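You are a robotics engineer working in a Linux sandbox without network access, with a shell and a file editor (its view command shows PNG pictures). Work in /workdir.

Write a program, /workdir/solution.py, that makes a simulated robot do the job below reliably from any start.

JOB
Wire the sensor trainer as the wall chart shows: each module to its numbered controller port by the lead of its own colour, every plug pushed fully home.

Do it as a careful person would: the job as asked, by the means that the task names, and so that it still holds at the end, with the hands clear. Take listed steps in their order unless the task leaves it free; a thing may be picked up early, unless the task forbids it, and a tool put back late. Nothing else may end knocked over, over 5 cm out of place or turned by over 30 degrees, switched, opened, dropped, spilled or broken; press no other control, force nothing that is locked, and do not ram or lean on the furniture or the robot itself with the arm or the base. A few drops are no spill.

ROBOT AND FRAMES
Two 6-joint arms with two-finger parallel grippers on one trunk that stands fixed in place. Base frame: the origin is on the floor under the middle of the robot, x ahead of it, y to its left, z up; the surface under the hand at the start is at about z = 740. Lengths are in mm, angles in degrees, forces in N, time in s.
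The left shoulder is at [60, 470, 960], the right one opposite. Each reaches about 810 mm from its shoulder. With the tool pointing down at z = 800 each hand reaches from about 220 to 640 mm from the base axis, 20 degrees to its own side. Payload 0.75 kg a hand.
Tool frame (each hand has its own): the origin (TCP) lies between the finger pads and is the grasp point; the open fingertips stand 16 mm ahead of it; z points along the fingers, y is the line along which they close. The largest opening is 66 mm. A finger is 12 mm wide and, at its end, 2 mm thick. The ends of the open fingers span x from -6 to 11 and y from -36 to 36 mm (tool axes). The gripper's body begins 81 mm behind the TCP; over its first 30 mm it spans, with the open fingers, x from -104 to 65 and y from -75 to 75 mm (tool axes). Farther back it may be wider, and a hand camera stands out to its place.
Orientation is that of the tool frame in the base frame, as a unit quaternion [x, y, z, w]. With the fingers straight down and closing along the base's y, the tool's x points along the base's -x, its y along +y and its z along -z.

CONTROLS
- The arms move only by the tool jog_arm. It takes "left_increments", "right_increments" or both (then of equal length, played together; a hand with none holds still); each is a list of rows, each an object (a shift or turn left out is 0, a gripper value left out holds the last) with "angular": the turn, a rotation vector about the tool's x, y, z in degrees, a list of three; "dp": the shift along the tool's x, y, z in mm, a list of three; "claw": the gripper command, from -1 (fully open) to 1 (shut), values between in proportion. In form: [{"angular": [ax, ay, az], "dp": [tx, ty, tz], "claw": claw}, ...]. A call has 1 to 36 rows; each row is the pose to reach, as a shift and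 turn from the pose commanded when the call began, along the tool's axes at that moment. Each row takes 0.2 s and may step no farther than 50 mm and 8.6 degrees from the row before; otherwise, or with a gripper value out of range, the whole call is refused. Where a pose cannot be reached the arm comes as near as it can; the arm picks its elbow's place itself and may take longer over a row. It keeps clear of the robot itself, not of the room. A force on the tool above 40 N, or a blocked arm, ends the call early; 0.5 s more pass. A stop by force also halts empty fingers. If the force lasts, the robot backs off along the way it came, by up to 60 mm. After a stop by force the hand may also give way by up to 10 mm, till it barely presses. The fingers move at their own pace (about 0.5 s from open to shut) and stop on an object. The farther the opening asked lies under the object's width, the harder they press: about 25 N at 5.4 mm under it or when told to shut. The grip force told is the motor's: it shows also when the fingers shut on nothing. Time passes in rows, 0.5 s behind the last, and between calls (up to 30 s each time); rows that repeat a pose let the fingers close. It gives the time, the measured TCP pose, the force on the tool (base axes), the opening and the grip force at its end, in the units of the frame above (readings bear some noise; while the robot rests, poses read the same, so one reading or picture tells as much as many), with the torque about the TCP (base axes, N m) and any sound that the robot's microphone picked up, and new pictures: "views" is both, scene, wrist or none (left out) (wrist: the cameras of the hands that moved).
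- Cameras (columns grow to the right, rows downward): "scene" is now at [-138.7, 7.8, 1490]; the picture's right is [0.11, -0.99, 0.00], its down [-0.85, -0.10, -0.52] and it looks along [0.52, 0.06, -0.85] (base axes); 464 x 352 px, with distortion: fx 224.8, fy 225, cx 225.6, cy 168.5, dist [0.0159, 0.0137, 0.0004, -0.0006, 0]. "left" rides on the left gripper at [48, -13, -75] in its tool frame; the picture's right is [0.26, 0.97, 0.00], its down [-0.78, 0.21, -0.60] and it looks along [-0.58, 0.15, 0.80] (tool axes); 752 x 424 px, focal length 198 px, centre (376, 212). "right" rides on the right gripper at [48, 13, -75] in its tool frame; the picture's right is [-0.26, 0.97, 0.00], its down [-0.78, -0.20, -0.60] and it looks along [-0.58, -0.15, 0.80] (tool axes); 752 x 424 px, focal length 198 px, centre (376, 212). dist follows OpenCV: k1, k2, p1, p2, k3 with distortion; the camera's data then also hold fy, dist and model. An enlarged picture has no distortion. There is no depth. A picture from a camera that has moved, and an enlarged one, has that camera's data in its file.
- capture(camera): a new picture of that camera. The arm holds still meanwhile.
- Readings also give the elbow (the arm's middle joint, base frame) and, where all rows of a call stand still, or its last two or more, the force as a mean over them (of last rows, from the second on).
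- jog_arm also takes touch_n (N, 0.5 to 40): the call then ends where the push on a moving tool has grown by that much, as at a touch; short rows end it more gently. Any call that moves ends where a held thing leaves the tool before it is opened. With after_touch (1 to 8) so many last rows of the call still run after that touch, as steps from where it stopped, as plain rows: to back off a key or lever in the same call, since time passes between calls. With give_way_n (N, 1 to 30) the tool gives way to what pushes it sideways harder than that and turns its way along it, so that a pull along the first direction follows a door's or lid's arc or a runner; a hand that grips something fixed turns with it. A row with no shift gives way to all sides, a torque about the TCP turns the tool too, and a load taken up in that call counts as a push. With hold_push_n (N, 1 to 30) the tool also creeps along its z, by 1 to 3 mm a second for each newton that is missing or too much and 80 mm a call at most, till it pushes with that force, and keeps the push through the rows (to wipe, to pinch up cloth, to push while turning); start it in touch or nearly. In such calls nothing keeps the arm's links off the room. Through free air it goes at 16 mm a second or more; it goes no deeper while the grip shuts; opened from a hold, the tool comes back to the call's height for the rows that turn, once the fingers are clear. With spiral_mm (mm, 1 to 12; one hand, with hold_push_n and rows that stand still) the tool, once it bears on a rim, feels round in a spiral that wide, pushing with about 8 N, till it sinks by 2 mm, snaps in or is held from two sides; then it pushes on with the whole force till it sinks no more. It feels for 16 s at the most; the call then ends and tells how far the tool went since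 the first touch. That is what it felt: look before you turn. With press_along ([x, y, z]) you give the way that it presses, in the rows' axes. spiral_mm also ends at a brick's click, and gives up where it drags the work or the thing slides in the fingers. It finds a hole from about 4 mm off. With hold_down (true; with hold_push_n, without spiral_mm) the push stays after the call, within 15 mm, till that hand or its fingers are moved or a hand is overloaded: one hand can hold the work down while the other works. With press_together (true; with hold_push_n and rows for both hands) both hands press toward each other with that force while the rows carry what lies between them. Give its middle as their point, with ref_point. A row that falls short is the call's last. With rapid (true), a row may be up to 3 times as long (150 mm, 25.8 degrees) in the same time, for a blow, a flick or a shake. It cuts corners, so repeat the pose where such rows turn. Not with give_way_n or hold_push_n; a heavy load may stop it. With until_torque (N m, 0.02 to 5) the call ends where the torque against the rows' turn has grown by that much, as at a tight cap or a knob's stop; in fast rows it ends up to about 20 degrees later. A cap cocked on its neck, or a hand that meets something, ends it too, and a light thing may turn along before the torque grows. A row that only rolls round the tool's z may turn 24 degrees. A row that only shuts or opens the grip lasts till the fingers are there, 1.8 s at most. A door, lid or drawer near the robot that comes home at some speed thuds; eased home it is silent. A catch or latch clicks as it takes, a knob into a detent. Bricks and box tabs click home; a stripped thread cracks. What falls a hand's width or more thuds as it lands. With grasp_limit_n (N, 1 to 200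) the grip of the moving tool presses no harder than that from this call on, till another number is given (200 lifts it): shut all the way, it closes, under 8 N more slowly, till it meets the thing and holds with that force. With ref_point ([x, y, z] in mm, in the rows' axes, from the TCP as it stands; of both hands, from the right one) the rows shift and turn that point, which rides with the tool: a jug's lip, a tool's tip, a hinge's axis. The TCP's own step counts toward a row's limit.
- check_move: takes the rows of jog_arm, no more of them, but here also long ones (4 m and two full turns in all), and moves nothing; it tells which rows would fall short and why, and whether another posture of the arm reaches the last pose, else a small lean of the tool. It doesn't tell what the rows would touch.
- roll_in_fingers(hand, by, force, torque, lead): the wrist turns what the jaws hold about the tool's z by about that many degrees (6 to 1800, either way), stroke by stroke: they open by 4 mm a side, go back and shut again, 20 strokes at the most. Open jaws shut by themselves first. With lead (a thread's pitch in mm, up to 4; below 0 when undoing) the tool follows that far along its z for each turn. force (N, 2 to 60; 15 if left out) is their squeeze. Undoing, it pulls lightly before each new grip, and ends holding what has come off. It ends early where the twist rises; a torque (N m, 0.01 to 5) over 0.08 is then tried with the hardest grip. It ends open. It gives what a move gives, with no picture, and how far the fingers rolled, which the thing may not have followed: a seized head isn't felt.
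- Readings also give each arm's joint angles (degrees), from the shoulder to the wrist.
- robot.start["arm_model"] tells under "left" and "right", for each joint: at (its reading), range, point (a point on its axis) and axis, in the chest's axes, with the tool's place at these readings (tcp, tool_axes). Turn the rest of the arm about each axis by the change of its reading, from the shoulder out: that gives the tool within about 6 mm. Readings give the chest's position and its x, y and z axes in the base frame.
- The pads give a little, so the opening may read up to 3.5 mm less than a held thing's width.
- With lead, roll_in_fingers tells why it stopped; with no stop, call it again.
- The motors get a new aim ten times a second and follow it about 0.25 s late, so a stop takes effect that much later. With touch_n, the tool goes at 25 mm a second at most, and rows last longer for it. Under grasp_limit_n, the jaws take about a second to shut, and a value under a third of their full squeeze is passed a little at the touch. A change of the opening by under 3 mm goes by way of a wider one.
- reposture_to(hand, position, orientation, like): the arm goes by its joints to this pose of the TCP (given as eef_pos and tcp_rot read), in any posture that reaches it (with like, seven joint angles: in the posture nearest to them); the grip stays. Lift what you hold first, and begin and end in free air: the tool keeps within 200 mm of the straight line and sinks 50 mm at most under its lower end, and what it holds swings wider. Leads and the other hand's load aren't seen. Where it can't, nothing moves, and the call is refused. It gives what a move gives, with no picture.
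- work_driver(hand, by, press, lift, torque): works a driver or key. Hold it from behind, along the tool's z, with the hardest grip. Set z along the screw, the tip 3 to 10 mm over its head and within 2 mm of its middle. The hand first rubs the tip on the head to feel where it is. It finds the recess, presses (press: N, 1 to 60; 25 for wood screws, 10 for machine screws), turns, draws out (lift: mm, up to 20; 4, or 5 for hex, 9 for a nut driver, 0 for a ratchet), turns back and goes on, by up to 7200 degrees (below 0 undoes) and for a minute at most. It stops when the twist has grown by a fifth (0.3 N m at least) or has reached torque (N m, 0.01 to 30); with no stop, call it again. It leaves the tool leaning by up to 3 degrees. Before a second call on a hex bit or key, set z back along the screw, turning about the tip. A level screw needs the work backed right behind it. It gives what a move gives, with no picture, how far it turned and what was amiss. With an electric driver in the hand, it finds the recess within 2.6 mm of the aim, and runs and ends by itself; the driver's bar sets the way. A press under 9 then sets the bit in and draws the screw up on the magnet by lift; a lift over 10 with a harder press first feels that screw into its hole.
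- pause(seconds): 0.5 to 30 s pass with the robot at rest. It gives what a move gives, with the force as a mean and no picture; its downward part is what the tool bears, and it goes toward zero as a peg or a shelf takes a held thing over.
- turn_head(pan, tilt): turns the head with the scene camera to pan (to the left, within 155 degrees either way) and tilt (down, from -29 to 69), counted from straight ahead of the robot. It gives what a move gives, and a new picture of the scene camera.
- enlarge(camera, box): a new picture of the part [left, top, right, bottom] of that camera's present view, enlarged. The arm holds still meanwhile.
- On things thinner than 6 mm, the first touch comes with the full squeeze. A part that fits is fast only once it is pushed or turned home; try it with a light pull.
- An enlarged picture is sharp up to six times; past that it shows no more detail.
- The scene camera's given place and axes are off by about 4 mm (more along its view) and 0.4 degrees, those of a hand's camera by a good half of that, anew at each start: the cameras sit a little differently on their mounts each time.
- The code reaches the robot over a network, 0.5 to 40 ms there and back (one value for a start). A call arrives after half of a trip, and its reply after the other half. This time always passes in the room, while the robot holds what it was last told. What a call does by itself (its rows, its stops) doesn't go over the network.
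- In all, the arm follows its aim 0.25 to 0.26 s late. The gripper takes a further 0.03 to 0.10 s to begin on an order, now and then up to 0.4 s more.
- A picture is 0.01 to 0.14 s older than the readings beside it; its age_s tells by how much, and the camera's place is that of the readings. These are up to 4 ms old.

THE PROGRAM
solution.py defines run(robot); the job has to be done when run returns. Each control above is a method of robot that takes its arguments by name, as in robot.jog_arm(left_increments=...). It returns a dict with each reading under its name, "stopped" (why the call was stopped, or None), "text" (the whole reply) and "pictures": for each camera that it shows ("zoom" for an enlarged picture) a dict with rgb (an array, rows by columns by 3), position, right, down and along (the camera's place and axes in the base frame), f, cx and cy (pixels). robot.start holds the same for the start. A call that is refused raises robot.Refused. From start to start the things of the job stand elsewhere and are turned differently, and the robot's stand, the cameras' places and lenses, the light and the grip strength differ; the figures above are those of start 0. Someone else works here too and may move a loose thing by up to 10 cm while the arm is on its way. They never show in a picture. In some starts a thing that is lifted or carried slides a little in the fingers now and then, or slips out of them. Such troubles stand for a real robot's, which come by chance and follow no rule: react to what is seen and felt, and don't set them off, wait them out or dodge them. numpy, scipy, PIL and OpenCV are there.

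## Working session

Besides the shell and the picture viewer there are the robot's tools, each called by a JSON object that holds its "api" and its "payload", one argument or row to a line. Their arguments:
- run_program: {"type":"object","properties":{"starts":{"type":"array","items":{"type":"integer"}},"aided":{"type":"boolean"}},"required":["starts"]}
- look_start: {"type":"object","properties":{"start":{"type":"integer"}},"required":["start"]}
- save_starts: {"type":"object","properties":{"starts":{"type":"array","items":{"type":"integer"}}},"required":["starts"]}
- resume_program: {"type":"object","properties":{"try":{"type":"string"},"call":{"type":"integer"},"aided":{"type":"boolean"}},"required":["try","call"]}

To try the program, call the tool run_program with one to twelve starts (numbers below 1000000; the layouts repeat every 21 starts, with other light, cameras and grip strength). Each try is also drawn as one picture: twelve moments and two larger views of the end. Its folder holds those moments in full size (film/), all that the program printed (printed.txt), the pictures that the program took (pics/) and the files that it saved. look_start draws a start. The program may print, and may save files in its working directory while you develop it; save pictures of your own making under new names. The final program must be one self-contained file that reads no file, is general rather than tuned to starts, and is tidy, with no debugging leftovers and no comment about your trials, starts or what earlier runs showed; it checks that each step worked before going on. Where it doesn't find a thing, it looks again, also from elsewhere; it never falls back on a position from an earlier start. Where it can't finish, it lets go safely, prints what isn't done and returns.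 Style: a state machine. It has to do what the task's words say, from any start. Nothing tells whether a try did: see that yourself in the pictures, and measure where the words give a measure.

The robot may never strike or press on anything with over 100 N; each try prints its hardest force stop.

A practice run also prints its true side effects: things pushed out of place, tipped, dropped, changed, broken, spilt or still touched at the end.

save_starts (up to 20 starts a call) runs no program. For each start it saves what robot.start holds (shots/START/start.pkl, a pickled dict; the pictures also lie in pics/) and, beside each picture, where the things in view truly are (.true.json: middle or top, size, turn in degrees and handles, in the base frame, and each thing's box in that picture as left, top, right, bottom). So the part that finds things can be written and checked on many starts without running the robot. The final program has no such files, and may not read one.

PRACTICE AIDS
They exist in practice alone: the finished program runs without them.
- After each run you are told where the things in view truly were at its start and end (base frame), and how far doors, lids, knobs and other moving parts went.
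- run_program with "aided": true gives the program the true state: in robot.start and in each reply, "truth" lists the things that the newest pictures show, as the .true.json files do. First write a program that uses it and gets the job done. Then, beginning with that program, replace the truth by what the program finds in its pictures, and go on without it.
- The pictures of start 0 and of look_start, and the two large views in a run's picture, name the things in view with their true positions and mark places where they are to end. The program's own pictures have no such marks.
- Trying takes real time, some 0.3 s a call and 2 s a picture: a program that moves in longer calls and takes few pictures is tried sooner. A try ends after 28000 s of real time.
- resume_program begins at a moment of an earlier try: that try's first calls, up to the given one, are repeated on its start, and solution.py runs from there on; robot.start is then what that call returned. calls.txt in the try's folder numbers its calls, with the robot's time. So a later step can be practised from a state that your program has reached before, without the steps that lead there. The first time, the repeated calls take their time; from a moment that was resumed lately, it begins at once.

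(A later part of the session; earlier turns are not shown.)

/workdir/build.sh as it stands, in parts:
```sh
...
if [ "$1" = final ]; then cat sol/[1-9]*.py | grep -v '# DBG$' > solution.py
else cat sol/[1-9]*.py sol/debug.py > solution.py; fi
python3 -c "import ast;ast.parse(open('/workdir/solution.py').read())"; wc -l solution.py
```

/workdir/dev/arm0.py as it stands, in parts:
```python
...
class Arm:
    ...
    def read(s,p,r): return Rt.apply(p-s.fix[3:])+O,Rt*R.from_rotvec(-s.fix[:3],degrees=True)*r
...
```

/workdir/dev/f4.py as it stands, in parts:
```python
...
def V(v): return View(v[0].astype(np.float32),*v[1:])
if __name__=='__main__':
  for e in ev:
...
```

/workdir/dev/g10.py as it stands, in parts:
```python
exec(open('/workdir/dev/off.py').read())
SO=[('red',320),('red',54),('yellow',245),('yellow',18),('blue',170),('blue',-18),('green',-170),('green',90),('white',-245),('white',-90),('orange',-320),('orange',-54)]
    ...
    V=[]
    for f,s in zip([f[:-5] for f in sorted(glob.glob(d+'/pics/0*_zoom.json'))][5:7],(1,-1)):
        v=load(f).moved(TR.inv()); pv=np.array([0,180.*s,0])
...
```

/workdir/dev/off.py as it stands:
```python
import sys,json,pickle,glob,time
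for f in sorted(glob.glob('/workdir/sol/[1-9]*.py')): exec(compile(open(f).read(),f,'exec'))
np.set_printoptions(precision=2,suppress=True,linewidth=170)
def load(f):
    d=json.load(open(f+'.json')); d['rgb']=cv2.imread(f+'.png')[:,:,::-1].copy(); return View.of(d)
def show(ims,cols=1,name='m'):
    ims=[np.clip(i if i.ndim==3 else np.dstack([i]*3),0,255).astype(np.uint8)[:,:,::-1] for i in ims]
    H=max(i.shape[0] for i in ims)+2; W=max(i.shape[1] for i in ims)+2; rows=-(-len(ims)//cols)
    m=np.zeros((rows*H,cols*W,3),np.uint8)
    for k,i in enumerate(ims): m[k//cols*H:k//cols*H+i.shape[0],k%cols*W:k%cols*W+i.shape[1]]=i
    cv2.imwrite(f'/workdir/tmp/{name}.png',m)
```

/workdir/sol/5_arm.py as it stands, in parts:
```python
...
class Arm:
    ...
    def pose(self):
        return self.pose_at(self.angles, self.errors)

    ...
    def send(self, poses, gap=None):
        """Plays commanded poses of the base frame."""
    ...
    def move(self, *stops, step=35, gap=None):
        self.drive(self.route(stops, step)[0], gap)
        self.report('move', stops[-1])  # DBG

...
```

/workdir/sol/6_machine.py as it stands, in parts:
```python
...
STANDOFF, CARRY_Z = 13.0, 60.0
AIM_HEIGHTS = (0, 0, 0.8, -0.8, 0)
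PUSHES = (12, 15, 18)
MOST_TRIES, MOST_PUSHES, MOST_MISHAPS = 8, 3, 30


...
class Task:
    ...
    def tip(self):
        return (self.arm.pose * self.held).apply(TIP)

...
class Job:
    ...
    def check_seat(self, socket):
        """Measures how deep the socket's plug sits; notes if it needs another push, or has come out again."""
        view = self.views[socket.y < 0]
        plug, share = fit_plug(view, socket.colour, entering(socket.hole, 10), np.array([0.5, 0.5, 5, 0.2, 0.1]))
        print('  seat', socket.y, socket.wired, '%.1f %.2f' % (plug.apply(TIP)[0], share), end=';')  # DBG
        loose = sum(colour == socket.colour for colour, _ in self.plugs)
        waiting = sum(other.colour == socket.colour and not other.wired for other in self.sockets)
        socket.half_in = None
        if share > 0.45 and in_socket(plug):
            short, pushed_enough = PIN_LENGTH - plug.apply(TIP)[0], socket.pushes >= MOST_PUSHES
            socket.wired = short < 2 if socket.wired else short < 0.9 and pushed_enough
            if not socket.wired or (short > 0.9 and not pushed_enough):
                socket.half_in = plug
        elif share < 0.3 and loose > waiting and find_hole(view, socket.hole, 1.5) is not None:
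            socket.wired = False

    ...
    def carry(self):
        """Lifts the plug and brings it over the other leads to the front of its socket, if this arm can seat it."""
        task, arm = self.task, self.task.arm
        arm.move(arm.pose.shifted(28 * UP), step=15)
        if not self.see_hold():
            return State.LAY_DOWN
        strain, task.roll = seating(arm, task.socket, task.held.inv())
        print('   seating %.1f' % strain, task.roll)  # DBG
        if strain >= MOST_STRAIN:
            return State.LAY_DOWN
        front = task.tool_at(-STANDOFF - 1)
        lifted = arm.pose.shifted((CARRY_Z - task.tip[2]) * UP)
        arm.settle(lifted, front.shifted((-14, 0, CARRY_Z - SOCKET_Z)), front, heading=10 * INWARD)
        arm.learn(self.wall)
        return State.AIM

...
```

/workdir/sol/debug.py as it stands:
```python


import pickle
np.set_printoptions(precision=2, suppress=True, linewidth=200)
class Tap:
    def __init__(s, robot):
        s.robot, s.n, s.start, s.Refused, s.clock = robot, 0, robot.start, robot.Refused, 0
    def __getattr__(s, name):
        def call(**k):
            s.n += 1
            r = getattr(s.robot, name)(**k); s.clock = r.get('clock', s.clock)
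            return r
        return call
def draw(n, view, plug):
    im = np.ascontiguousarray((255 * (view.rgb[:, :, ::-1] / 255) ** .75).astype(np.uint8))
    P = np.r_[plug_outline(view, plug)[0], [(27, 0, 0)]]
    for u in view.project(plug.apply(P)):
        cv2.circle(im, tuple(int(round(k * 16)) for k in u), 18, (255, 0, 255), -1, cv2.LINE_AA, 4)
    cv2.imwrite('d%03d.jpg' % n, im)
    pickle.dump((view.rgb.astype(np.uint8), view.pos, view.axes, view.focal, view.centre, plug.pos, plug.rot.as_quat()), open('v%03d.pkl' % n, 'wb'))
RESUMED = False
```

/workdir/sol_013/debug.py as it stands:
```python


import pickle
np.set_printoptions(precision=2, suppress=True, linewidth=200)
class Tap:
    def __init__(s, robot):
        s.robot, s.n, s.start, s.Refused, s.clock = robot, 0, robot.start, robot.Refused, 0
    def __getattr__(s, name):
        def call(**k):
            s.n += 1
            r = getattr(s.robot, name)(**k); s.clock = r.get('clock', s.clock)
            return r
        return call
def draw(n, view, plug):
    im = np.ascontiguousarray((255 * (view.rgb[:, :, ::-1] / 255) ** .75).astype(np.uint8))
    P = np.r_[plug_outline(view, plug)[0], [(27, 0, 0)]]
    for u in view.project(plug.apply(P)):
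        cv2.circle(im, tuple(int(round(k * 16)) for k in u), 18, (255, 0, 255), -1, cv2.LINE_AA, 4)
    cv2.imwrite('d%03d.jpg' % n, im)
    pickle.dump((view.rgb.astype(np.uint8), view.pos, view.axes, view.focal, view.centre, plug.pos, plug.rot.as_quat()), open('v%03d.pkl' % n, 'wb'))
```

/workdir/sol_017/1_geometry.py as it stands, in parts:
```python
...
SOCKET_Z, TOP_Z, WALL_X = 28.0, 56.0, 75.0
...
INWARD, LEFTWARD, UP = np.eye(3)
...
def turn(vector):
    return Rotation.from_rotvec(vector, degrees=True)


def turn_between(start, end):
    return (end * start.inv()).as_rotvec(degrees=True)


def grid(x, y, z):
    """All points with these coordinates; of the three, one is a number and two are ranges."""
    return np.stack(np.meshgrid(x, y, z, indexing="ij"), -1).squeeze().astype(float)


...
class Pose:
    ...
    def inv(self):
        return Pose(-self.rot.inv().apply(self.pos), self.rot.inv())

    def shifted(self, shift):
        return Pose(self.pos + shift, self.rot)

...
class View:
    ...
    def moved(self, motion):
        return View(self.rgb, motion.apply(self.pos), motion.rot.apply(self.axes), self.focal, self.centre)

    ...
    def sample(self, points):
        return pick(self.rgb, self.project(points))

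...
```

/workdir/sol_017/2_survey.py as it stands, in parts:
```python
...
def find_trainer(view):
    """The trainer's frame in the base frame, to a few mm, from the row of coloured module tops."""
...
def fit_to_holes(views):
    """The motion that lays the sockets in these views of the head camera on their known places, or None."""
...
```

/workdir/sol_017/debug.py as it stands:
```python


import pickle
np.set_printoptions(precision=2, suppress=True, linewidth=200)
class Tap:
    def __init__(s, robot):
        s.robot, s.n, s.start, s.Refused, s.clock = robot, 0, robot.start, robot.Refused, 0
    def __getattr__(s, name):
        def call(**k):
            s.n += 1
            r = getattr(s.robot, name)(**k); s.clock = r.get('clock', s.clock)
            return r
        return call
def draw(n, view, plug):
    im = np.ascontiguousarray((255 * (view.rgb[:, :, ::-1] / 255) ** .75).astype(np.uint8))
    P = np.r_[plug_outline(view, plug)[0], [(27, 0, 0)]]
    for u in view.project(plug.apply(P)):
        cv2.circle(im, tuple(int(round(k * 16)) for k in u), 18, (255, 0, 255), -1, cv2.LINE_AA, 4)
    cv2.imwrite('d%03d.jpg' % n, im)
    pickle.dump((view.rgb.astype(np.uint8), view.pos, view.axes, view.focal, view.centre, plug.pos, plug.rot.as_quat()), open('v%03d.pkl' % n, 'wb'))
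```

```bash
cd /workdir; cat > dev/g11.py <<'E'
import sys,re,numpy as np
for d in sys.argv[1:]:
    L=open(d+'/printed.txt').read().split('\n'); H=[]; out=[]
    for l in L:
        if l.startswith('  task') or ' ENTER ' in l or 'LAY_DOWN' in l:
            if len(H)>=2: out.append('%.1f,%.1f>%+.1f,%+.1f'%(H[0][0],H[0][2],H[1][0]-H[0][0],H[1][2]-H[0][2]))
            H=[] if l.startswith('  task') else None
            if H is None: H=[]; skip=True
            else: skip=False
        if l.startswith('   held') and not skip: H.append(np.array(l.split('[')[1].split(']')[0].split(),float))
    print(d[-3:],' '.join(out))
E
python3 dev/g11.py runs/017_* runs/015_*
```

```text
106 1.5,14.1>+0.3,-0.6 2.3,13.1>-0.2,+0.5 2.4,13.4>-0.0,+0.1 0.4,15.1>-0.2,+0.3 0.9,14.5>+0.5,-0.8 0.1,15.6>-0.0,-0.1 0.7,13.3>-0.4,+0.6 1.6,13.2>-0.0,+0.0 -0.4,15.1>+0.5,-1.1 0.9,13.2>-0.8,+1.6 1.9,13.6>+0.2,+0.0 -0.6,14.5>+0.4,-0.8
107 1.5,14.5>+0.1,-0.2 0.4,12.1>-0.2,+0.4 0.1,15.6>+0.1,-0.3 0.9,14.1>-0.0,+0.2 -0.1,15.4>+0.5,-1.1 -0.9,14.2>-0.2,+0.6 0.1,15.0>-0.3,+0.8 0.4,15.6>+0.3,-0.5 -0.6,15.4>-0.2,+0.4 1.1,13.6>-0.5,+0.9 -0.4,15.2>-0.1,-0.0 0.3,14.0>+0.0,-0.0
108 0.5,13.7>+0.0,-0.1 2.4,13.9>+0.0,-0.1 2.4,13.5>+0.2,-0.3 1.1,14.1>-0.2,+0.2 2.1,13.4>+0.6,-1.3 0.9,13.1>-1.1,+2.2 1.8,12.7>-1.1,+2.5 0.8,14.5>+0.7,-1.4 2.1,13.8>+0.4,-0.7 1.2,13.1>-0.1,+0.3 1.6,12.8>+0.1,-0.3 1.1,14.6>+0.5,-0.8
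109 0.7,14.9>+0.1,-0.2 2.3,13.7>-0.1,+0.4 2.0,14.8>+0.4,-0.8 0.5,14.8>+0.1,-0.3 1.2,12.6>+0.0,-0.1 -0.6,15.9>+0.2,-0.2 0.0,14.4>+0.0,+0.0 1.0,13.4>-0.1,+0.0 -1.5,16.8>+0.3,-0.6 0.3,13.0>+0.0,-0.1 0.8,13.8>+1.4,-2.7 1.1,14.2>+0.1,-0.2
110 0.6,12.0>-1.0,+2.2 0.6,13.6>+0.0,-0.1 2.0,12.8>-0.1,+0.3 -1.0,13.6>-0.3,+0.8 1.7,13.5>-0.2,+0.4 2.2,13.8>-0.4,+0.8 0.5,14.8>+0.7,-1.5 0.1,15.5>+0.1,-0.1 0.9,14.7>+0.1,-0.2 2.8,11.9>-0.3,+0.2 1.3,13.7>-0.1,+0.2 0.4,13.6>-0.1,+0.2
111 1.2,14.6>+0.2,-0.4 1.6,14.2>+0.1,-0.2 3.4,12.6>-0.8,+1.7 1.5,12.3>-1.1,+2.2 1.9,11.9>+0.0,-0.1 1.1,13.6>-1.0,+1.9 1.5,14.6>+0.3,-0.4 1.6,13.4>-0.2,+0.7 -0.6,14.6>+1.3,-1.9 0.5,14.8>+0.2,-0.6 0.3,13.8>-0.0,+0.2 -0.4,13.4>-0.0,+0.1
112 0.8,13.9>-0.2,+0.5 1.8,11.9>-0.5,+1.0 3.8,12.6>-0.7,+1.8 1.9,13.5>-0.2,+0.4 1.6,14.0>+0.1,-0.3 1.9,12.2>-0.6,+1.4 1.2,14.6>+0.1,+0.1 2.3,12.4>+0.2,-0.3 2.8,13.7>-0.2,+0.5 2.6,13.1>-0.0,-0.0 1.1,12.1>+0.1,+0.0 0.1,14.7>+0.8,-1.7
114 2.2,14.8>+0.3,-0.7 1.5,13.7>+0.4,-0.8 2.0,12.2>-0.0,+0.1 0.7,14.3>+0.4,-0.9 3.7,11.1>-1.5,+3.3 1.6,13.4>+0.4,-1.1 0.2,12.8>-0.2,+0.4 -0.1,14.1>-0.2,+0.3 -0.4,15.4>+0.1,-0.2 1.3,13.3>-0.3,+0.7 1.4,13.8>+0.2,-0.5 -0.0,14.2>+0.4,-0.8
115 1.1,13.7>+0.1,-0.1 1.7,13.3>-0.2,+0.3 1.2,12.9>+0.1,-0.0 -0.1,13.8>-0.2,+0.3 2.0,13.3>-0.5,+1.2 -0.5,15.1>-0.3,+0.5 -0.4,14.2>+0.0,-0.1 -0.0,14.6>-0.1,+0.1 1.2,14.2>-0.2,+0.4 1.0,14.3>-0.2,+0.6 2.3,12.6>-0.1,-0.1 -0.0,14.4>+0.2,-0.2 -0.6,15.3>+0.4,-1.1
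118 0.6,15.0>+0.6,-1.3 2.9,12.3>-0.2,+0.5 0.9,13.6>-1.1,+2.3 1.6,14.6>-0.2,+0.4 1.9,13.7>-0.0,-0.2 0.3,12.6>-0.2,+0.4 0.8,14.4>+0.6,-1.7 0.3,15.0>+0.5,-0.8 1.5,15.2>-0.1,+0.2 2.4,13.6>+0.1,-0.4 0.9,14.0>+0.4,-0.8 0.6,14.6>+1.2,-2.6
121 1.1,14.6>+0.3,-0.6 0.7,13.4>-0.1,+0.1 2.6,13.8>+0.4,-0.3 1.2,12.6>-0.1,+0.3 1.2,14.3>-0.1,+0.1 2.0,10.3>-0.9,+2.0 -0.3,13.9>-0.7,+1.5 1.3,13.9>-0.1,+0.5 0.9,15.1>+0.1,-0.2 2.3,13.0>-0.1,+0.4 1.5,11.6>-0.5,+1.1 2.4,12.0>+0.6,-1.1 2.3,13.4>+0.2,+0.1
124 1.8,14.0>+0.1,-0.0 1.4,14.3>+0.1,-0.2 1.6,14.2>-0.3,+0.7 -0.2,12.9>-0.9,+1.9 1.2,12.5>-0.0,+0.0 -0.0,15.0>-0.2,+0.4 0.3,14.6>+1.1,-2.3 3.4,13.0>-0.3,+0.8 1.4,14.6>+0.1,-0.2 1.9,12.3>+0.5,-0.6 -0.4,14.6>+0.3,-0.5 0.7,14.0>+0.4,-0.6
rt0 0.1,13.2>-0.4,+0.9 3.0,10.2>+0.1,-0.2 0.5,14.2>+0.6,-1.1 0.5,12.2>+0.1,-0.3 2.9,12.9>-0.1,+0.2 0.1,13.7>-0.1,+0.1 1.6,13.2>-0.5,+0.9 2.8,11.8>-0.6,+1.1 1.4,11.7>+0.2,-0.5 2.4,11.9>-0.4,+0.6 2.3,12.6>+0.6,-1.1 -0.0,14.7>+0.3,-0.6
rt8 1.0,14.2>-0.0,+0.1 2.3,12.7>-0.3,+0.4 1.8,14.7>+0.1,-0.2 -0.2,14.2>-0.3,+0.6 1.0,13.0>+0.1,-0.2 1.0,14.6>-0.0,+0.4 0.8,14.0>+0.1,+0.1 -0.7,14.8>-0.1,+0.2 0.4,15.6>+0.1,-0.1 1.4,12.5>-0.2,+0.5 -0.5,15.6>+0.2,-0.6 0.2,15.3>-0.2,+0.3
```

```bash
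cd /workdir; python3 - <<'E'
def sub(s,a,b):
    assert s.count(a)==1,(a,s.count(a))
    return s.replace(a,b)
p='sol/6_machine.py'; s=open(p).read()
s=sub(s,'''            socket.wired = short < 2 if socket.wired else short < 0.9 and pushed_enough
            if not socket.wired or (short > 0.9 and not pushed_enough):''','''            socket.wired = short < 2 if socket.wired else short < SLACK and pushed_enough
            if not socket.wired or (short >= SLACK and not pushed_enough):''')
s=sub(s,'PUSHES = (12, 15, 18)\n','PUSHES = (12, 15, 18)\nSLACK = 0.7\n')
s=sub(s,'''        lifted = arm.pose.shifted((CARRY_Z - task.tip[2]) * UP)
''','''        lifted = arm.pose.shifted((CARRY_Z - task.tip[2]) * UP)
        if inject(self, lifted, front): lifted = arm.pose  # DBG
''')
open(p,'w').write(s)
open('sol/debug.py','a').write('''INJECT = 0.0
RNG = None
def inject(job, lifted, front):
    global RNG
    if RNG is None: RNG = np.random.default_rng(int(abs(job.robot.start['left_eef_pos'][0]) * 10))
    if RNG.random() >= INJECT: return False
    arm = job.task.arm; u = RNG.random(); far = front.shifted((-14, 0, CARRY_Z - SOCKET_Z))
    mid = Pose(lifted.pos + u * (far.pos - lifted.pos), turn(u * turn_between(lifted.rot, far.rot)) * lifted.rot)
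    print('  INJECT drop at', mid.pos)
    arm.move(lifted, mid); arm.send([arm.command] * 4, 24); arm.send([arm.command] * 3, 0)
    return True
''')
E
sed -i 's/^INJECT = .*/INJECT = 0.3/' sol/debug.py; ./build.sh
```

```text
1247 solution.py
```

{"api": "run_program", "payload": {
  "starts": [115,109,121,127]
}}

```text
start 115: the program ran to its end; ended at 16 s after 28 calls; force stops 0; side effects: none; picture: runs/019_start115/film.png
truly, at the start (base frame, mm): red patch lead middle [315.0, 303.0, 754.0]; red plug middle [436.0, 329.0, 758.0], turned -90.0 degrees; red plug middle [436.0, 277.0, 758.0], turned -90.0 degrees; yellow patch lead middle [315.0, 421.0, 754.0]; yellow plug middle [436.0, 447.0, 758.0], turned -90.0 degrees; yellow plug middle [436.0, 395.0, 758.0], turned -90.0 degrees; blue patch lead middle [315.0, 185.0, 754.0]; blue plug middle [436.0, 211.0, 758.0], turned -90.0 degrees; blue plug middle [436.0, 159.0, 758.0], turned -90.0 degrees; green patch lead middle [314.0, 67.0, 754.0]; green plug middle [436.0, 93.0, 758.0], turned -90.0 degrees; green plug middle [436.0, 41.0, 758.0], turned -90.0 degrees; white patch lead middle [314.0, -169.0, 754.0]; white plug middle [436.0, -143.0, 758.0], turned -90.0 degrees; white plug middle [436.0, -195.0, 758.0], turned -90.0 degrees; orange patch lead middle [314.0, -51.0, 754.0]
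truly, at the end (base frame, mm): red patch lead middle [315.0, 303.0, 754.0]; red plug middle [436.0, 329.0, 758.0], turned -90.0 degrees; red plug middle [436.0, 277.0, 758.0], turned -90.0 degrees; yellow patch lead middle [315.0, 421.0, 754.0]; yellow plug middle [436.0, 447.0, 758.0], turned -90.0 degrees; yellow plug middle [436.0, 395.0, 758.0], turned -90.0 degrees; blue patch lead middle [315.0, 185.0, 754.0]; blue plug middle [436.0, 211.0, 758.0], turned -90.0 degrees; blue plug middle [436.0, 159.0, 758.0], turned -90.0 degrees; green patch lead middle [314.0, 67.0, 754.0]; green plug middle [436.0, 93.0, 758.0], turned -90.0 degrees; green plug middle [436.0, 41.0, 758.0], turned -90.0 degrees; white patch lead middle [314.0, -169.0, 754.0]; white plug middle [436.0, -143.0, 758.0], turned -90.0 degrees; white plug middle [436.0, -195.0, 758.0], turned -90.0 degrees; orange patch lead middle [314.0, -51.0, 754.0]
0 STUDY 0
mount [ 0.22 -2.94  0.14]
mount [ 1.96 -0.41 -3.55]
holes 12 [-0.13 -0.01 -0.85 -2.25  0.15  0.39] 0.17995858597896586
holes 12 [-0.14 -0.01 -0.83 -1.91  0.16  0.02] 0.11352932054637677
holes 12 [-0.09 -0.01  0.16 -1.65 -1.11  0.42] 0.17246004423691375
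holes 12 [-0.19 -0.01 -0.88 -1.82  0.22  0.67] 0.13688216963259947
28 REPORT 15.1
Not done: the trainer or its chart could not be made out, so nothing is wired.

start 109: the program ran to its end; ended at 517 s after 460 calls; force stops 0; side effects: none; picture: runs/019_start109/film.png
truly, at the start (base frame, mm): red patch lead middle [300.0, 257.0, 754.0]; red plug middle [421.0, 286.0, 758.0], turned -89.0 degrees; red plug middle [422.0, 234.0, 758.0], turned -89.0 degrees; yellow patch lead middle [297.0, 376.0, 754.0]; yellow plug middle [418.0, 404.0, 758.0], turned -89.0 degrees; yellow plug middle [419.0, 352.0, 758.0], turned -89.0 degrees; blue patch lead middle [303.0, 140.0, 754.0]; blue plug middle [423.0, 168.0, 758.0], turned -89.0 degrees; blue plug middle [425.0, 116.0, 758.0], turned -89.0 degrees; green patch lead middle [305.0, 21.0, 754.0]; green plug middle [426.0, 50.0, 758.0], turned -89.0 degrees; green plug middle [427.0, -2.0, 758.0], turned -89.0 degrees; white patch lead middle [311.0, -215.0, 754.0]; white plug middle [431.0, -186.0, 758.0], turned -89.0 degrees; white plug middle [432.0, -238.0, 758.0], turned -89.0 degrees; orange patch lead middle [308.0, -96.0, 754.0]
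truly, at the end (base frame, mm): red patch lead middle [381.0, 266.0, 766.0]; red plug middle [477.0, 404.0, 780.0], turned -88.0 degrees; red plug middle [483.0, 139.0, 780.0], turned -89.0 degrees; yellow patch lead middle [373.0, 216.0, 767.0]; yellow plug middle [478.0, 329.0, 780.0], turned -89.0 degrees; yellow plug middle [484.0, 103.0, 780.0], turned -89.0 degrees; blue patch lead middle [370.0, 156.0, 764.0]; blue plug middle [480.0, 254.0, 780.0], turned -88.0 degrees; blue plug middle [484.0, 67.0, 780.0], turned -89.0 degrees; green patch lead middle [384.0, 45.0, 766.0]; green plug middle [488.0, -85.0, 780.0], turned -89.0 degrees; white patch lead middle [372.0, -87.0, 765.0]; white plug middle [486.0, -6.0, 780.0], turned -88.0 degrees; white plug middle [490.0, -161.0, 780.0], turned -88.0 degrees; orange patch lead middle [389.0, -104.0, 767.0]; orange plug middle [486.0, 30.0, 780.0], turned -88.0 degrees
2.77   20.92] err [-1.19  0.27  2.58] [-0.18  0.17  0.25] F [-2.8  0.2  9. ] gap 17.5 [-0.13  0.36 -0.08 -0.13 -0.43  0.38]
   plug 0.80 [ -45.22 -316.23    7.5 ] [ 0.63 -0.78 -0.01] moved [ 0.21  0.04 -0.14]
   heel off [-0.53 -1.33 -0.08]
442 CARRY 497.8 orange its module
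   443 move right [ -49.7  -312.76   46.59] err [-0.36  0.09 -2.81] [-0.14  0.38 -0.1 ] F [-0.1 -0.4 -4.7] gap 10.5
   held 0.65 [-0.64 -0.95 14.95] tilt 21.0 yaw 0.6 tip [-25.85  -0.65  24.62]
   seating 0.0 0
   445 settle right [ -46.47 -318.29   41.26] err [ 0.48  0.6  -0.46] [ 0.1  -0.08  0.09] F [-5.7 -3.8  1.6] gap 10.5 [-0.   -0.11  0.06  0.03  0.2   0.01]
   locate 5 5 5 [ 0.02  0.16 -0.16 -0.28  0.58 -0.11]
   learn right cost 3 5 0 slop [-0.03  0.03  0.04  0.11  0.31  0.18] jump [ 0.02  0.07 -0.06] [ -0.78  -0.4   -0.36   1.56   0.2    3.04 -11.54  -6.13  -3.5   -0.25   0.28   0.06   0.44   0.17  -2.34]
446 AIM 502.6 orange its module
   held 0.57 [-0.06 -0.82 13.81] tilt 22.3 yaw 0.1 tip [-25.04  -0.77  24.04]
   hole [ 0.   -0.15  0.67] tip [-14.18   1.02   0.12]
447 ENTER 502.6 orange its module
   448 settle right [ -39.54 -318.51   46.19] err [ 0.11 -0.11  0.29] [-0.19  0.02 -0.01] F [-4.6 -3.   2.1] gap 10.5 [-0.05 -0.02  0.11  0.11 -0.27 -0.06]
   creep -7 [-0.42  0.3  -0.47] across 0.68
   creep -4.5 [ 0.85 -0.32  0.07] across 0.54
   creep -2 [-1.21  0.12  0.05] across 0.56
   mouth [-0.27 -0.14  0.54] across 0.38 [-5.  -2.8  2.7]
   453 press right [ -26.23 -319.55   41.61] err [ 3.65 -0.38  0.18] [ 0.19 -0.47  0.42] F [-5.7 -0.2 -1.1] gap 10.5
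   entered [ 6.16 -0.04  0.45]
453 PUSH 509.8 orange its module
   heard snap stopped None 10.5 33.0 
   454 press right [ -17.73 -319.69   41.67] err [ 0.66 -0.14  0.06] [-0.05 -0.23  0.35] F [-20.2  -3.8   1.5] gap 10.5
   push 12 tip [14.71  0.01  0.65]
454 RELEASE 511.5 orange its module
   457 move right [ -70.7  -320.67  143.48] err [-0.06 -0.47 -0.71] [-0.06  0.22  0.21] F [ 5.5  3.6 -2.3] gap 17.5
457 SURVEY 515.4 orange its module
   locate 14 12 12 [ 0.05 -0.   -0.03 -0.26  0.12 -0.08]
   locate 15 13 13 [-0.08 -0.   -0.06 -0.87  0.07  0.53]
  plugs [] [489.21  76.23 746.91]
  seat 320 True 13.9 0.61;  seat 54 True 13.8 0.64;  seat -320 True 14.4 0.73;  seat -54 True 13.8 0.69;  seat 245 True 13.9 0.58;  seat 18 True 13.7 0.66;  seat -170 True 13.9 0.69;  seat 90 True 13.8 0.66;  seat 170 True 13.8 0.65;  seat -18 True 13.5 0.59;  seat -245 True 14.3 0.82;  seat -90 True 14.9 0.67;
460 CHOOSE 517.1
460 REPORT 517.1

start 121: the program ran to its end; ended at 657 s after 568 calls; force stops 0; side effects: none; picture: runs/019_start121/film.png
truly, at the start (base frame, mm): red patch lead middle [295.0, 368.0, 754.0]; red plug middle [416.0, 396.0, 758.0], turned -89.0 degrees; red plug middle [417.0, 344.0, 758.0], turned -89.0 degrees; yellow patch lead middle [293.0, 486.0, 754.0]; yellow plug middle [414.0, 514.0, 758.0], turned -89.0 degrees; yellow plug middle [415.0, 462.0, 758.0], turned -89.0 degrees; blue patch lead middle [297.0, 250.0, 754.0]; blue plug middle [417.0, 278.0, 758.0], turned -89.0 degrees; blue plug middle [418.0, 226.0, 758.0], turned -89.0 degrees; green patch lead middle [298.0, 132.0, 754.0]; green plug middle [419.0, 160.0, 758.0], turned -89.0 degrees; green plug middle [420.0, 108.0, 758.0], turned -89.0 degrees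; white patch lead middle [301.0, -104.0, 754.0]; white plug middle [422.0, -76.0, 758.0], turned -89.0 degrees; white plug middle [423.0, -128.0, 758.0], turned -89.0 degrees; orange patch lead middle [300.0, 14.0, 754.0]
truly, at the end (base frame, mm): red patch lead middle [381.0, 377.0, 766.0]; red plug middle [478.0, 514.0, 780.0], turned -89.0 degrees; red plug middle [481.0, 248.0, 780.0], turned -90.0 degrees; yellow patch lead middle [373.0, 328.0, 767.0]; yellow plug middle [479.0, 439.0, 780.0], turned -89.0 degrees; yellow plug middle [482.0, 212.0, 780.0], turned -90.0 degrees; blue patch lead middle [369.0, 270.0, 765.0]; blue plug middle [480.0, 364.0, 780.0], turned -89.0 degrees; blue plug middle [483.0, 176.0, 780.0], turned -90.0 degrees; green patch lead middle [382.0, 155.0, 766.0]; green plug middle [481.0, 284.0, 780.0], turned -89.0 degrees; green plug middle [485.0, 24.0, 780.0], turned -90.0 degrees; white patch lead middle [368.0, 26.0, 767.0]; white plug middle [483.0, 104.0, 780.0], turned -88.0 degrees; white plug middle [486.0, -51.0, 780.0], turned -89.0 degrees; orange patch lead middle [385.0, 6.0, 768.0]
 -1.4   1.8] gap 10.3
   push 12 tip [16.48 -0.    1.25]
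547 RELEASE 632.0 red its module
   550 move left [-64.87 319.11 140.79] err [ 1.66  0.18 -0.59] [-0.05  0.01 -0.24] F [ 6.2  0.2 -2.1] gap 18.2
550 SURVEY 636.8 red its module
   locate 15 13 13 [ 0.02 -0.    0.19 -2.08 -0.16  0.06]
   locate 15 14 14 [-0.02 -0.    0.07 -0.92 -0.15 -0.21]
  plugs [] [495.83 197.13 757.9 ]
  seat 320 True 13.6 0.64;  seat 54 True 13.5 0.65;  seat -320 True 14.0 0.63;  seat -54 True 13.7 0.69;  seat 245 True 13.7 0.63;  seat 18 True 13.7 0.74;  seat -170 True 14.1 0.67;  seat 90 True 13.7 0.70;  seat 170 True 13.8 0.67;  seat -18 True 12.8 0.71;  seat -245 True 14.0 0.73;  seat -90 True 13.9 0.74;
553 CHOOSE 638.7
  task Socket(colour='blue', name='port 4', y=-18, wired=np.True_, tries=2) [-14.17 -17.76  28.  ] left 22 effort 0.0
553 APPROACH 638.7 blue port 4
   554 move left [-31.4  -18.48  86.12] err [-0.6  -0.69 -0.03] [ 0.03  0.08 -0.21] F [-0.8 -1.1  2.8] gap 18.2
   locate 15 15 15 [-0.06 -0.07 -0.1  -0.18 -0.13  0.64]
   learn left cost 8 15 0 slop [ 0.08 -0.03  0.07 -0.1  -0.15 -0.6 ] jump [-0.01 -0.    0.03] [ 0.04 -0.05 -0.03  0.03  0.82 -0.34  4.31  2.03  2.    0.05 -0.36 -0.01 -0.35  0.34  0.32]
   plug 0.84 [-14.25 -17.99  28.4 ] [ 1.   -0.    0.01] moved [-0.08 -0.23  0.4 ]
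556 GRASP 643.9 blue port 4
   557 settle left [-18.28 -17.72  39.21] err [0.42 0.26 0.22] [ 0.22 -0.09 -0.07] F [-4.9  4.5  2.7] gap 18.2 [-0.02 -0.04  0.1   0.26 -0.17 -0.07]
   plug 0.89 [-14.75 -17.74  28.49] [ 1. -0.  0.] moved [-0.5   0.25  0.08]
   heel off [ 0.38  0.67 -3.82]
   held 0.65 [-0.66  0.76 11.47] tilt 22.2 yaw -0.4 tip [-25.66   0.6   21.66]
561 PUSH 648.6 blue port 4
   562 press left [-17.37 -18.43  39.41] err [0.64 0.04 0.82] [ 0.2  -0.28 -0.59] F [-22.4   6.1   1.5] gap 10.6
   push 12 tip [14.7  -0.38  1.42]
562 RELEASE 650.8 blue port 4
   565 move left [-70.36 -19.59 142.26] err [ 0.95 -1.09  0.47] [-0.13 -0.09 -0.03] F [ 5.5 -5.5 -2.3] gap 17.6
565 SURVEY 654.8 blue port 4
   locate 15 13 13 [ 0.04 -0.    0.03  0.06  0.06  0.07]
   locate 15 14 14 [-0.01 -0.   -0.1   0.01  0.02 -0.19]
  plugs [] [495.8 197.1 757.9]
  seat 320 True 13.8 0.61;  seat 54 True 13.6 0.66;  seat -320 True 13.6 0.69;  seat -54 True 13.5 0.68;  seat 245 True 13.6 0.64;  seat 18 True 13.7 0.67;  seat -170 True 13.8 0.57;  seat 90 True 13.9 0.70;  seat 170 True 13.8 0.68;  seat -18 True 14.1 0.69;  seat -245 True 14.2 0.90;  seat -90 True 13.8 0.78;
568 CHOOSE 656.4
568 REPORT 656.4

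start 127: the program ran to its end; ended at 557 s after 482 calls; force stops 0; side effects: none; picture: runs/019_start127/film.png
truly, at the start (base frame, mm): red patch lead middle [301.0, 213.0, 754.0]; red plug middle [422.0, 242.0, 758.0], turned -89.0 degrees; red plug middle [423.0, 190.0, 758.0], turned -89.0 degrees; yellow patch lead middle [299.0, 331.0, 754.0]; yellow plug middle [419.0, 360.0, 758.0], turned -89.0 degrees; yellow plug middle [421.0, 308.0, 758.0], turned -89.0 degrees; blue patch lead middle [304.0, 95.0, 754.0]; blue plug middle [425.0, 124.0, 758.0], turned -89.0 degrees; blue plug middle [426.0, 72.0, 758.0], turned -89.0 degrees; green patch lead middle [307.0, -23.0, 754.0]; green plug middle [427.0, 6.0, 758.0], turned -89.0 degrees; green plug middle [429.0, -46.0, 758.0], turned -89.0 degrees; white patch lead middle [312.0, -259.0, 754.0]; white plug middle [433.0, -230.0, 758.0], turned -89.0 degrees; white plug middle [434.0, -282.0, 758.0], turned -89.0 degrees; orange patch lead middle [309.0, -140.0, 754.0]
truly, at the end (base frame, mm): red patch lead middle [381.0, 224.0, 766.0]; red plug middle [478.0, 360.0, 780.0], turned -88.0 degrees; red plug middle [484.0, 95.0, 780.0], turned -89.0 degrees; yellow patch lead middle [375.0, 169.0, 765.0]; yellow plug middle [480.0, 285.0, 780.0], turned -88.0 degrees; yellow plug middle [485.0, 59.0, 780.0], turned -89.0 degrees; blue patch lead middle [371.0, 113.0, 763.0]; blue plug middle [481.0, 210.0, 780.0], turned -89.0 degrees; blue plug middle [485.0, 23.0, 780.0], turned -89.0 degrees; green patch lead middle [385.0, 1.0, 766.0]; green plug middle [489.0, -129.0, 780.0], turned -89.0 degrees; white patch lead middle [373.0, -132.0, 765.0]; white plug middle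 [487.0, -50.0, 780.0], turned -88.0 degrees; white plug middle [491.0, -204.0, 780.0], turned -88.0 degrees; orange patch lead middle [390.0, -148.0, 767.0]; orange plug middle [486.0, -14.0, 780.0], turned -88.0 degrees
 [ -72.89 -199.79   20.09] err [-0.35  1.43  3.17] [-0.23 -0.34  0.06] F [-5.4 -4.2  6.9] gap 17.0 [-0.31  0.25  0.15  0.34 -0.52 -0.3 ]
   plug 0.81 [ -69.   -203.38    6.32] [ 0.84 -0.54  0.01] moved [-0.12  0.2   0.02]
   heel off [-0.63  0.67  0.47]
464 CARRY 538.1 orange its module
   465 move right [ -73.01 -200.59   46.88] err [ 0.08 -0.6  -1.42] [-0.07 -0.22 -0.09] F [-0.2  0.4 -5.4] gap 10.4
   held 0.58 [ 0.68 -0.9  15.14] tilt 22.8 yaw -1.0 tip [-24.2   -1.37  25.6 ]
   seating 0.0 0
   467 settle right [ -45.96 -319.     42.03] err [ 0.29  0.16 -0.19] [-0.08 -0.19 -0.03] F [-6.  -2.1  1.7] gap 10.7 [-0.09 -0.06 -0.02  0.67  0.08 -0.71]
   locate 5 4 4 [ 0.1   0.09 -0.05  0.08  0.71 -0.62]
   learn right cost 4 4 0 slop [-0.02  0.04  0.03  0.14  0.4   0.34] jump [ 0.02  0.1  -0.07] [ 0.56  0.1  -0.82 -1.69  2.25  4.5   4.58  3.8  -3.18 -0.41 -0.23  0.13  0.55  0.76 -1.95]
468 AIM 542.4 orange its module
   held 0.57 [ 1.02 -0.79 14.61] tilt 22.9 yaw -0.7 tip [-23.85  -1.13  25.12]
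   hole [ 0.   -0.02  0.47] tip [-13.87   0.42   0.53]
469 ENTER 542.4 orange its module
   470 settle right [ -39.44 -318.68   47.45] err [-0.46 -0.27  0.43] [-0.03  0.11  0.12] F [-4.8 -2.7  2.2] gap 10.7 [ 0.04  0.11 -0.05 -0.33 -0.1   0.47]
   creep -7 [-0.    0.25  0.19] across 0.29
   creep -4.5 [-0.18 -0.43  0.16] across 0.45
   creep -2 [-0.11  0.29 -0.35] across 0.46
   mouth [-0.03  0.2   0.3 ] across 0.29 [-5.1 -3.   3.2]
   475 press right [ -27.28 -319.53   42.36] err [ 1.96 -0.35  0.3 ] [ 0.13 -0.29  0.04] F [-8.  -1.1 -0.8] gap 10.7
   entered [ 4.55 -0.22  0.2 ]
475 PUSH 549.6 orange its module
   heard snap stopped None 10.7 33.0 
   476 press right [ -17.79 -319.64   42.11] err [ 0.04 -0.11 -0.25] [-0.   -0.08  0.12] F [-20.4  -2.5  -0.8] gap 10.7
   push 12 tip [14.06 -0.27 -0.01]
476 RELEASE 551.3 orange its module
   479 move right [ -72.68 -320.04  143.42] err [-0.61 -0.65 -0.75] [-0.2   0.18 -0.05] F [ 5.2  2.2 -1.6] gap 17.8
479 SURVEY 555.1 orange its module
   locate 16 13 13 [ 0.03 -0.    0.04 -0.07  0.08  0.08]
   locate 15 13 13 [-0.04 -0.   -0.04 -0.19 -0.11  0.16]
  plugs [] [497.85  43.59 751.16]
  seat 320 True 13.8 0.60;  seat 54 True 13.6 0.65;  seat -320 True 13.8 0.67;  seat -54 True 13.8 0.79;  seat 245 True 13.6 0.62;  seat 18 True 13.6 0.63;  seat -170 True 14.2 0.54;  seat 90 True 13.6 0.64;  seat 170 True 13.8 0.65;  seat -18 True 13.6 0.65;  seat -245 True 13.9 0.81;  seat -90 True 15.1 0.68;
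482 CHOOSE 556.9
482 REPORT 556.9
```

```bash
cd /workdir; ls runs/019_start115/pics | grep png | tr '\n' ' '; cat > dev/g12.py <<'E'
exec(open('/workdir/dev/off.py').read())
import io,contextlib
def chart_of(d,k=0):
    zs=sorted(f[:-5] for f in glob.glob(d+'/pics/0*_zoom.json'))[5*k:5*k+5]
    frame=find_trainer(load(zs[0]))
    views=[load(z).moved(frame.inv()) for z in zs[1:4]]
    with contextlib.redirect_stdout(io.StringIO()): motion=fit_to_holes(views)
    T=frame*motion.inv()
    return load(zs[4]).moved(T.inv()),[v.moved(motion) for v in views]
if __name__=='__main__':
    ims=[]
    for d in sys.argv[1:]:
        cv,views=chart_of(d)
        rgb = cv.sample(grid(WALL_X, np.arange(350, -350, -0.5), np.arange(420, 60, -0.5))).swapaxes(0, 1)
        bright = np.ascontiguousarray(rgb.max(2))
        dark = ndimage.grey_opening(bright, (1, 50)) < 0.5 * np.median(bright)
        op=ndimage.binary_opening(dark, np.ones((42, 60)))
        labels, _ = ndimage.label(op)
        print(d,np.median(bright),[(r.start,r.stop-r.start,c.start,c.stop-c.start) for r,c in ndimage.find_objects(labels)])
        ims+=[rgb[::2,::2],(dark*100+op*150)[::2,::2]]
    show(ims,2)
E
python3 dev/g12.py runs/019_start115 runs/017_start115
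```

```text
000_left.png 000_right.png 000_scene.png 002_left.png 004_right.png 005_scene.png 006_zoom.png 007_zoom.png 008_zoom.png 009_zoom.png 010_zoom.png 011_scene.png 012_zoom.png 013_zoom.png 014_zoom.png 015_zoom.png 016_zoom.png 017_scene.png 018_zoom.png 019_zoom.png 020_zoom.png 021_zoom.png 022_zoom.png 023_scene.png 024_zoom.png 025_zoom.png 026_zoom.png 027_zoom.png 028_zoom.png runs/019_start115 159.23242 [(232, 62, 945, 108), (308, 63, 945, 108), (385, 64, 945, 108), (463, 63, 945, 108), (539, 64, 945, 108), (551, 42, 364, 93), (617, 63, 945, 109)]
runs/017_start115 161.92578 [(232, 62, 944, 108), (309, 62, 944, 108), (385, 64, 944, 108), (463, 62, 944, 108), (539, 63, 944, 109), (616, 64, 944, 109)]
```

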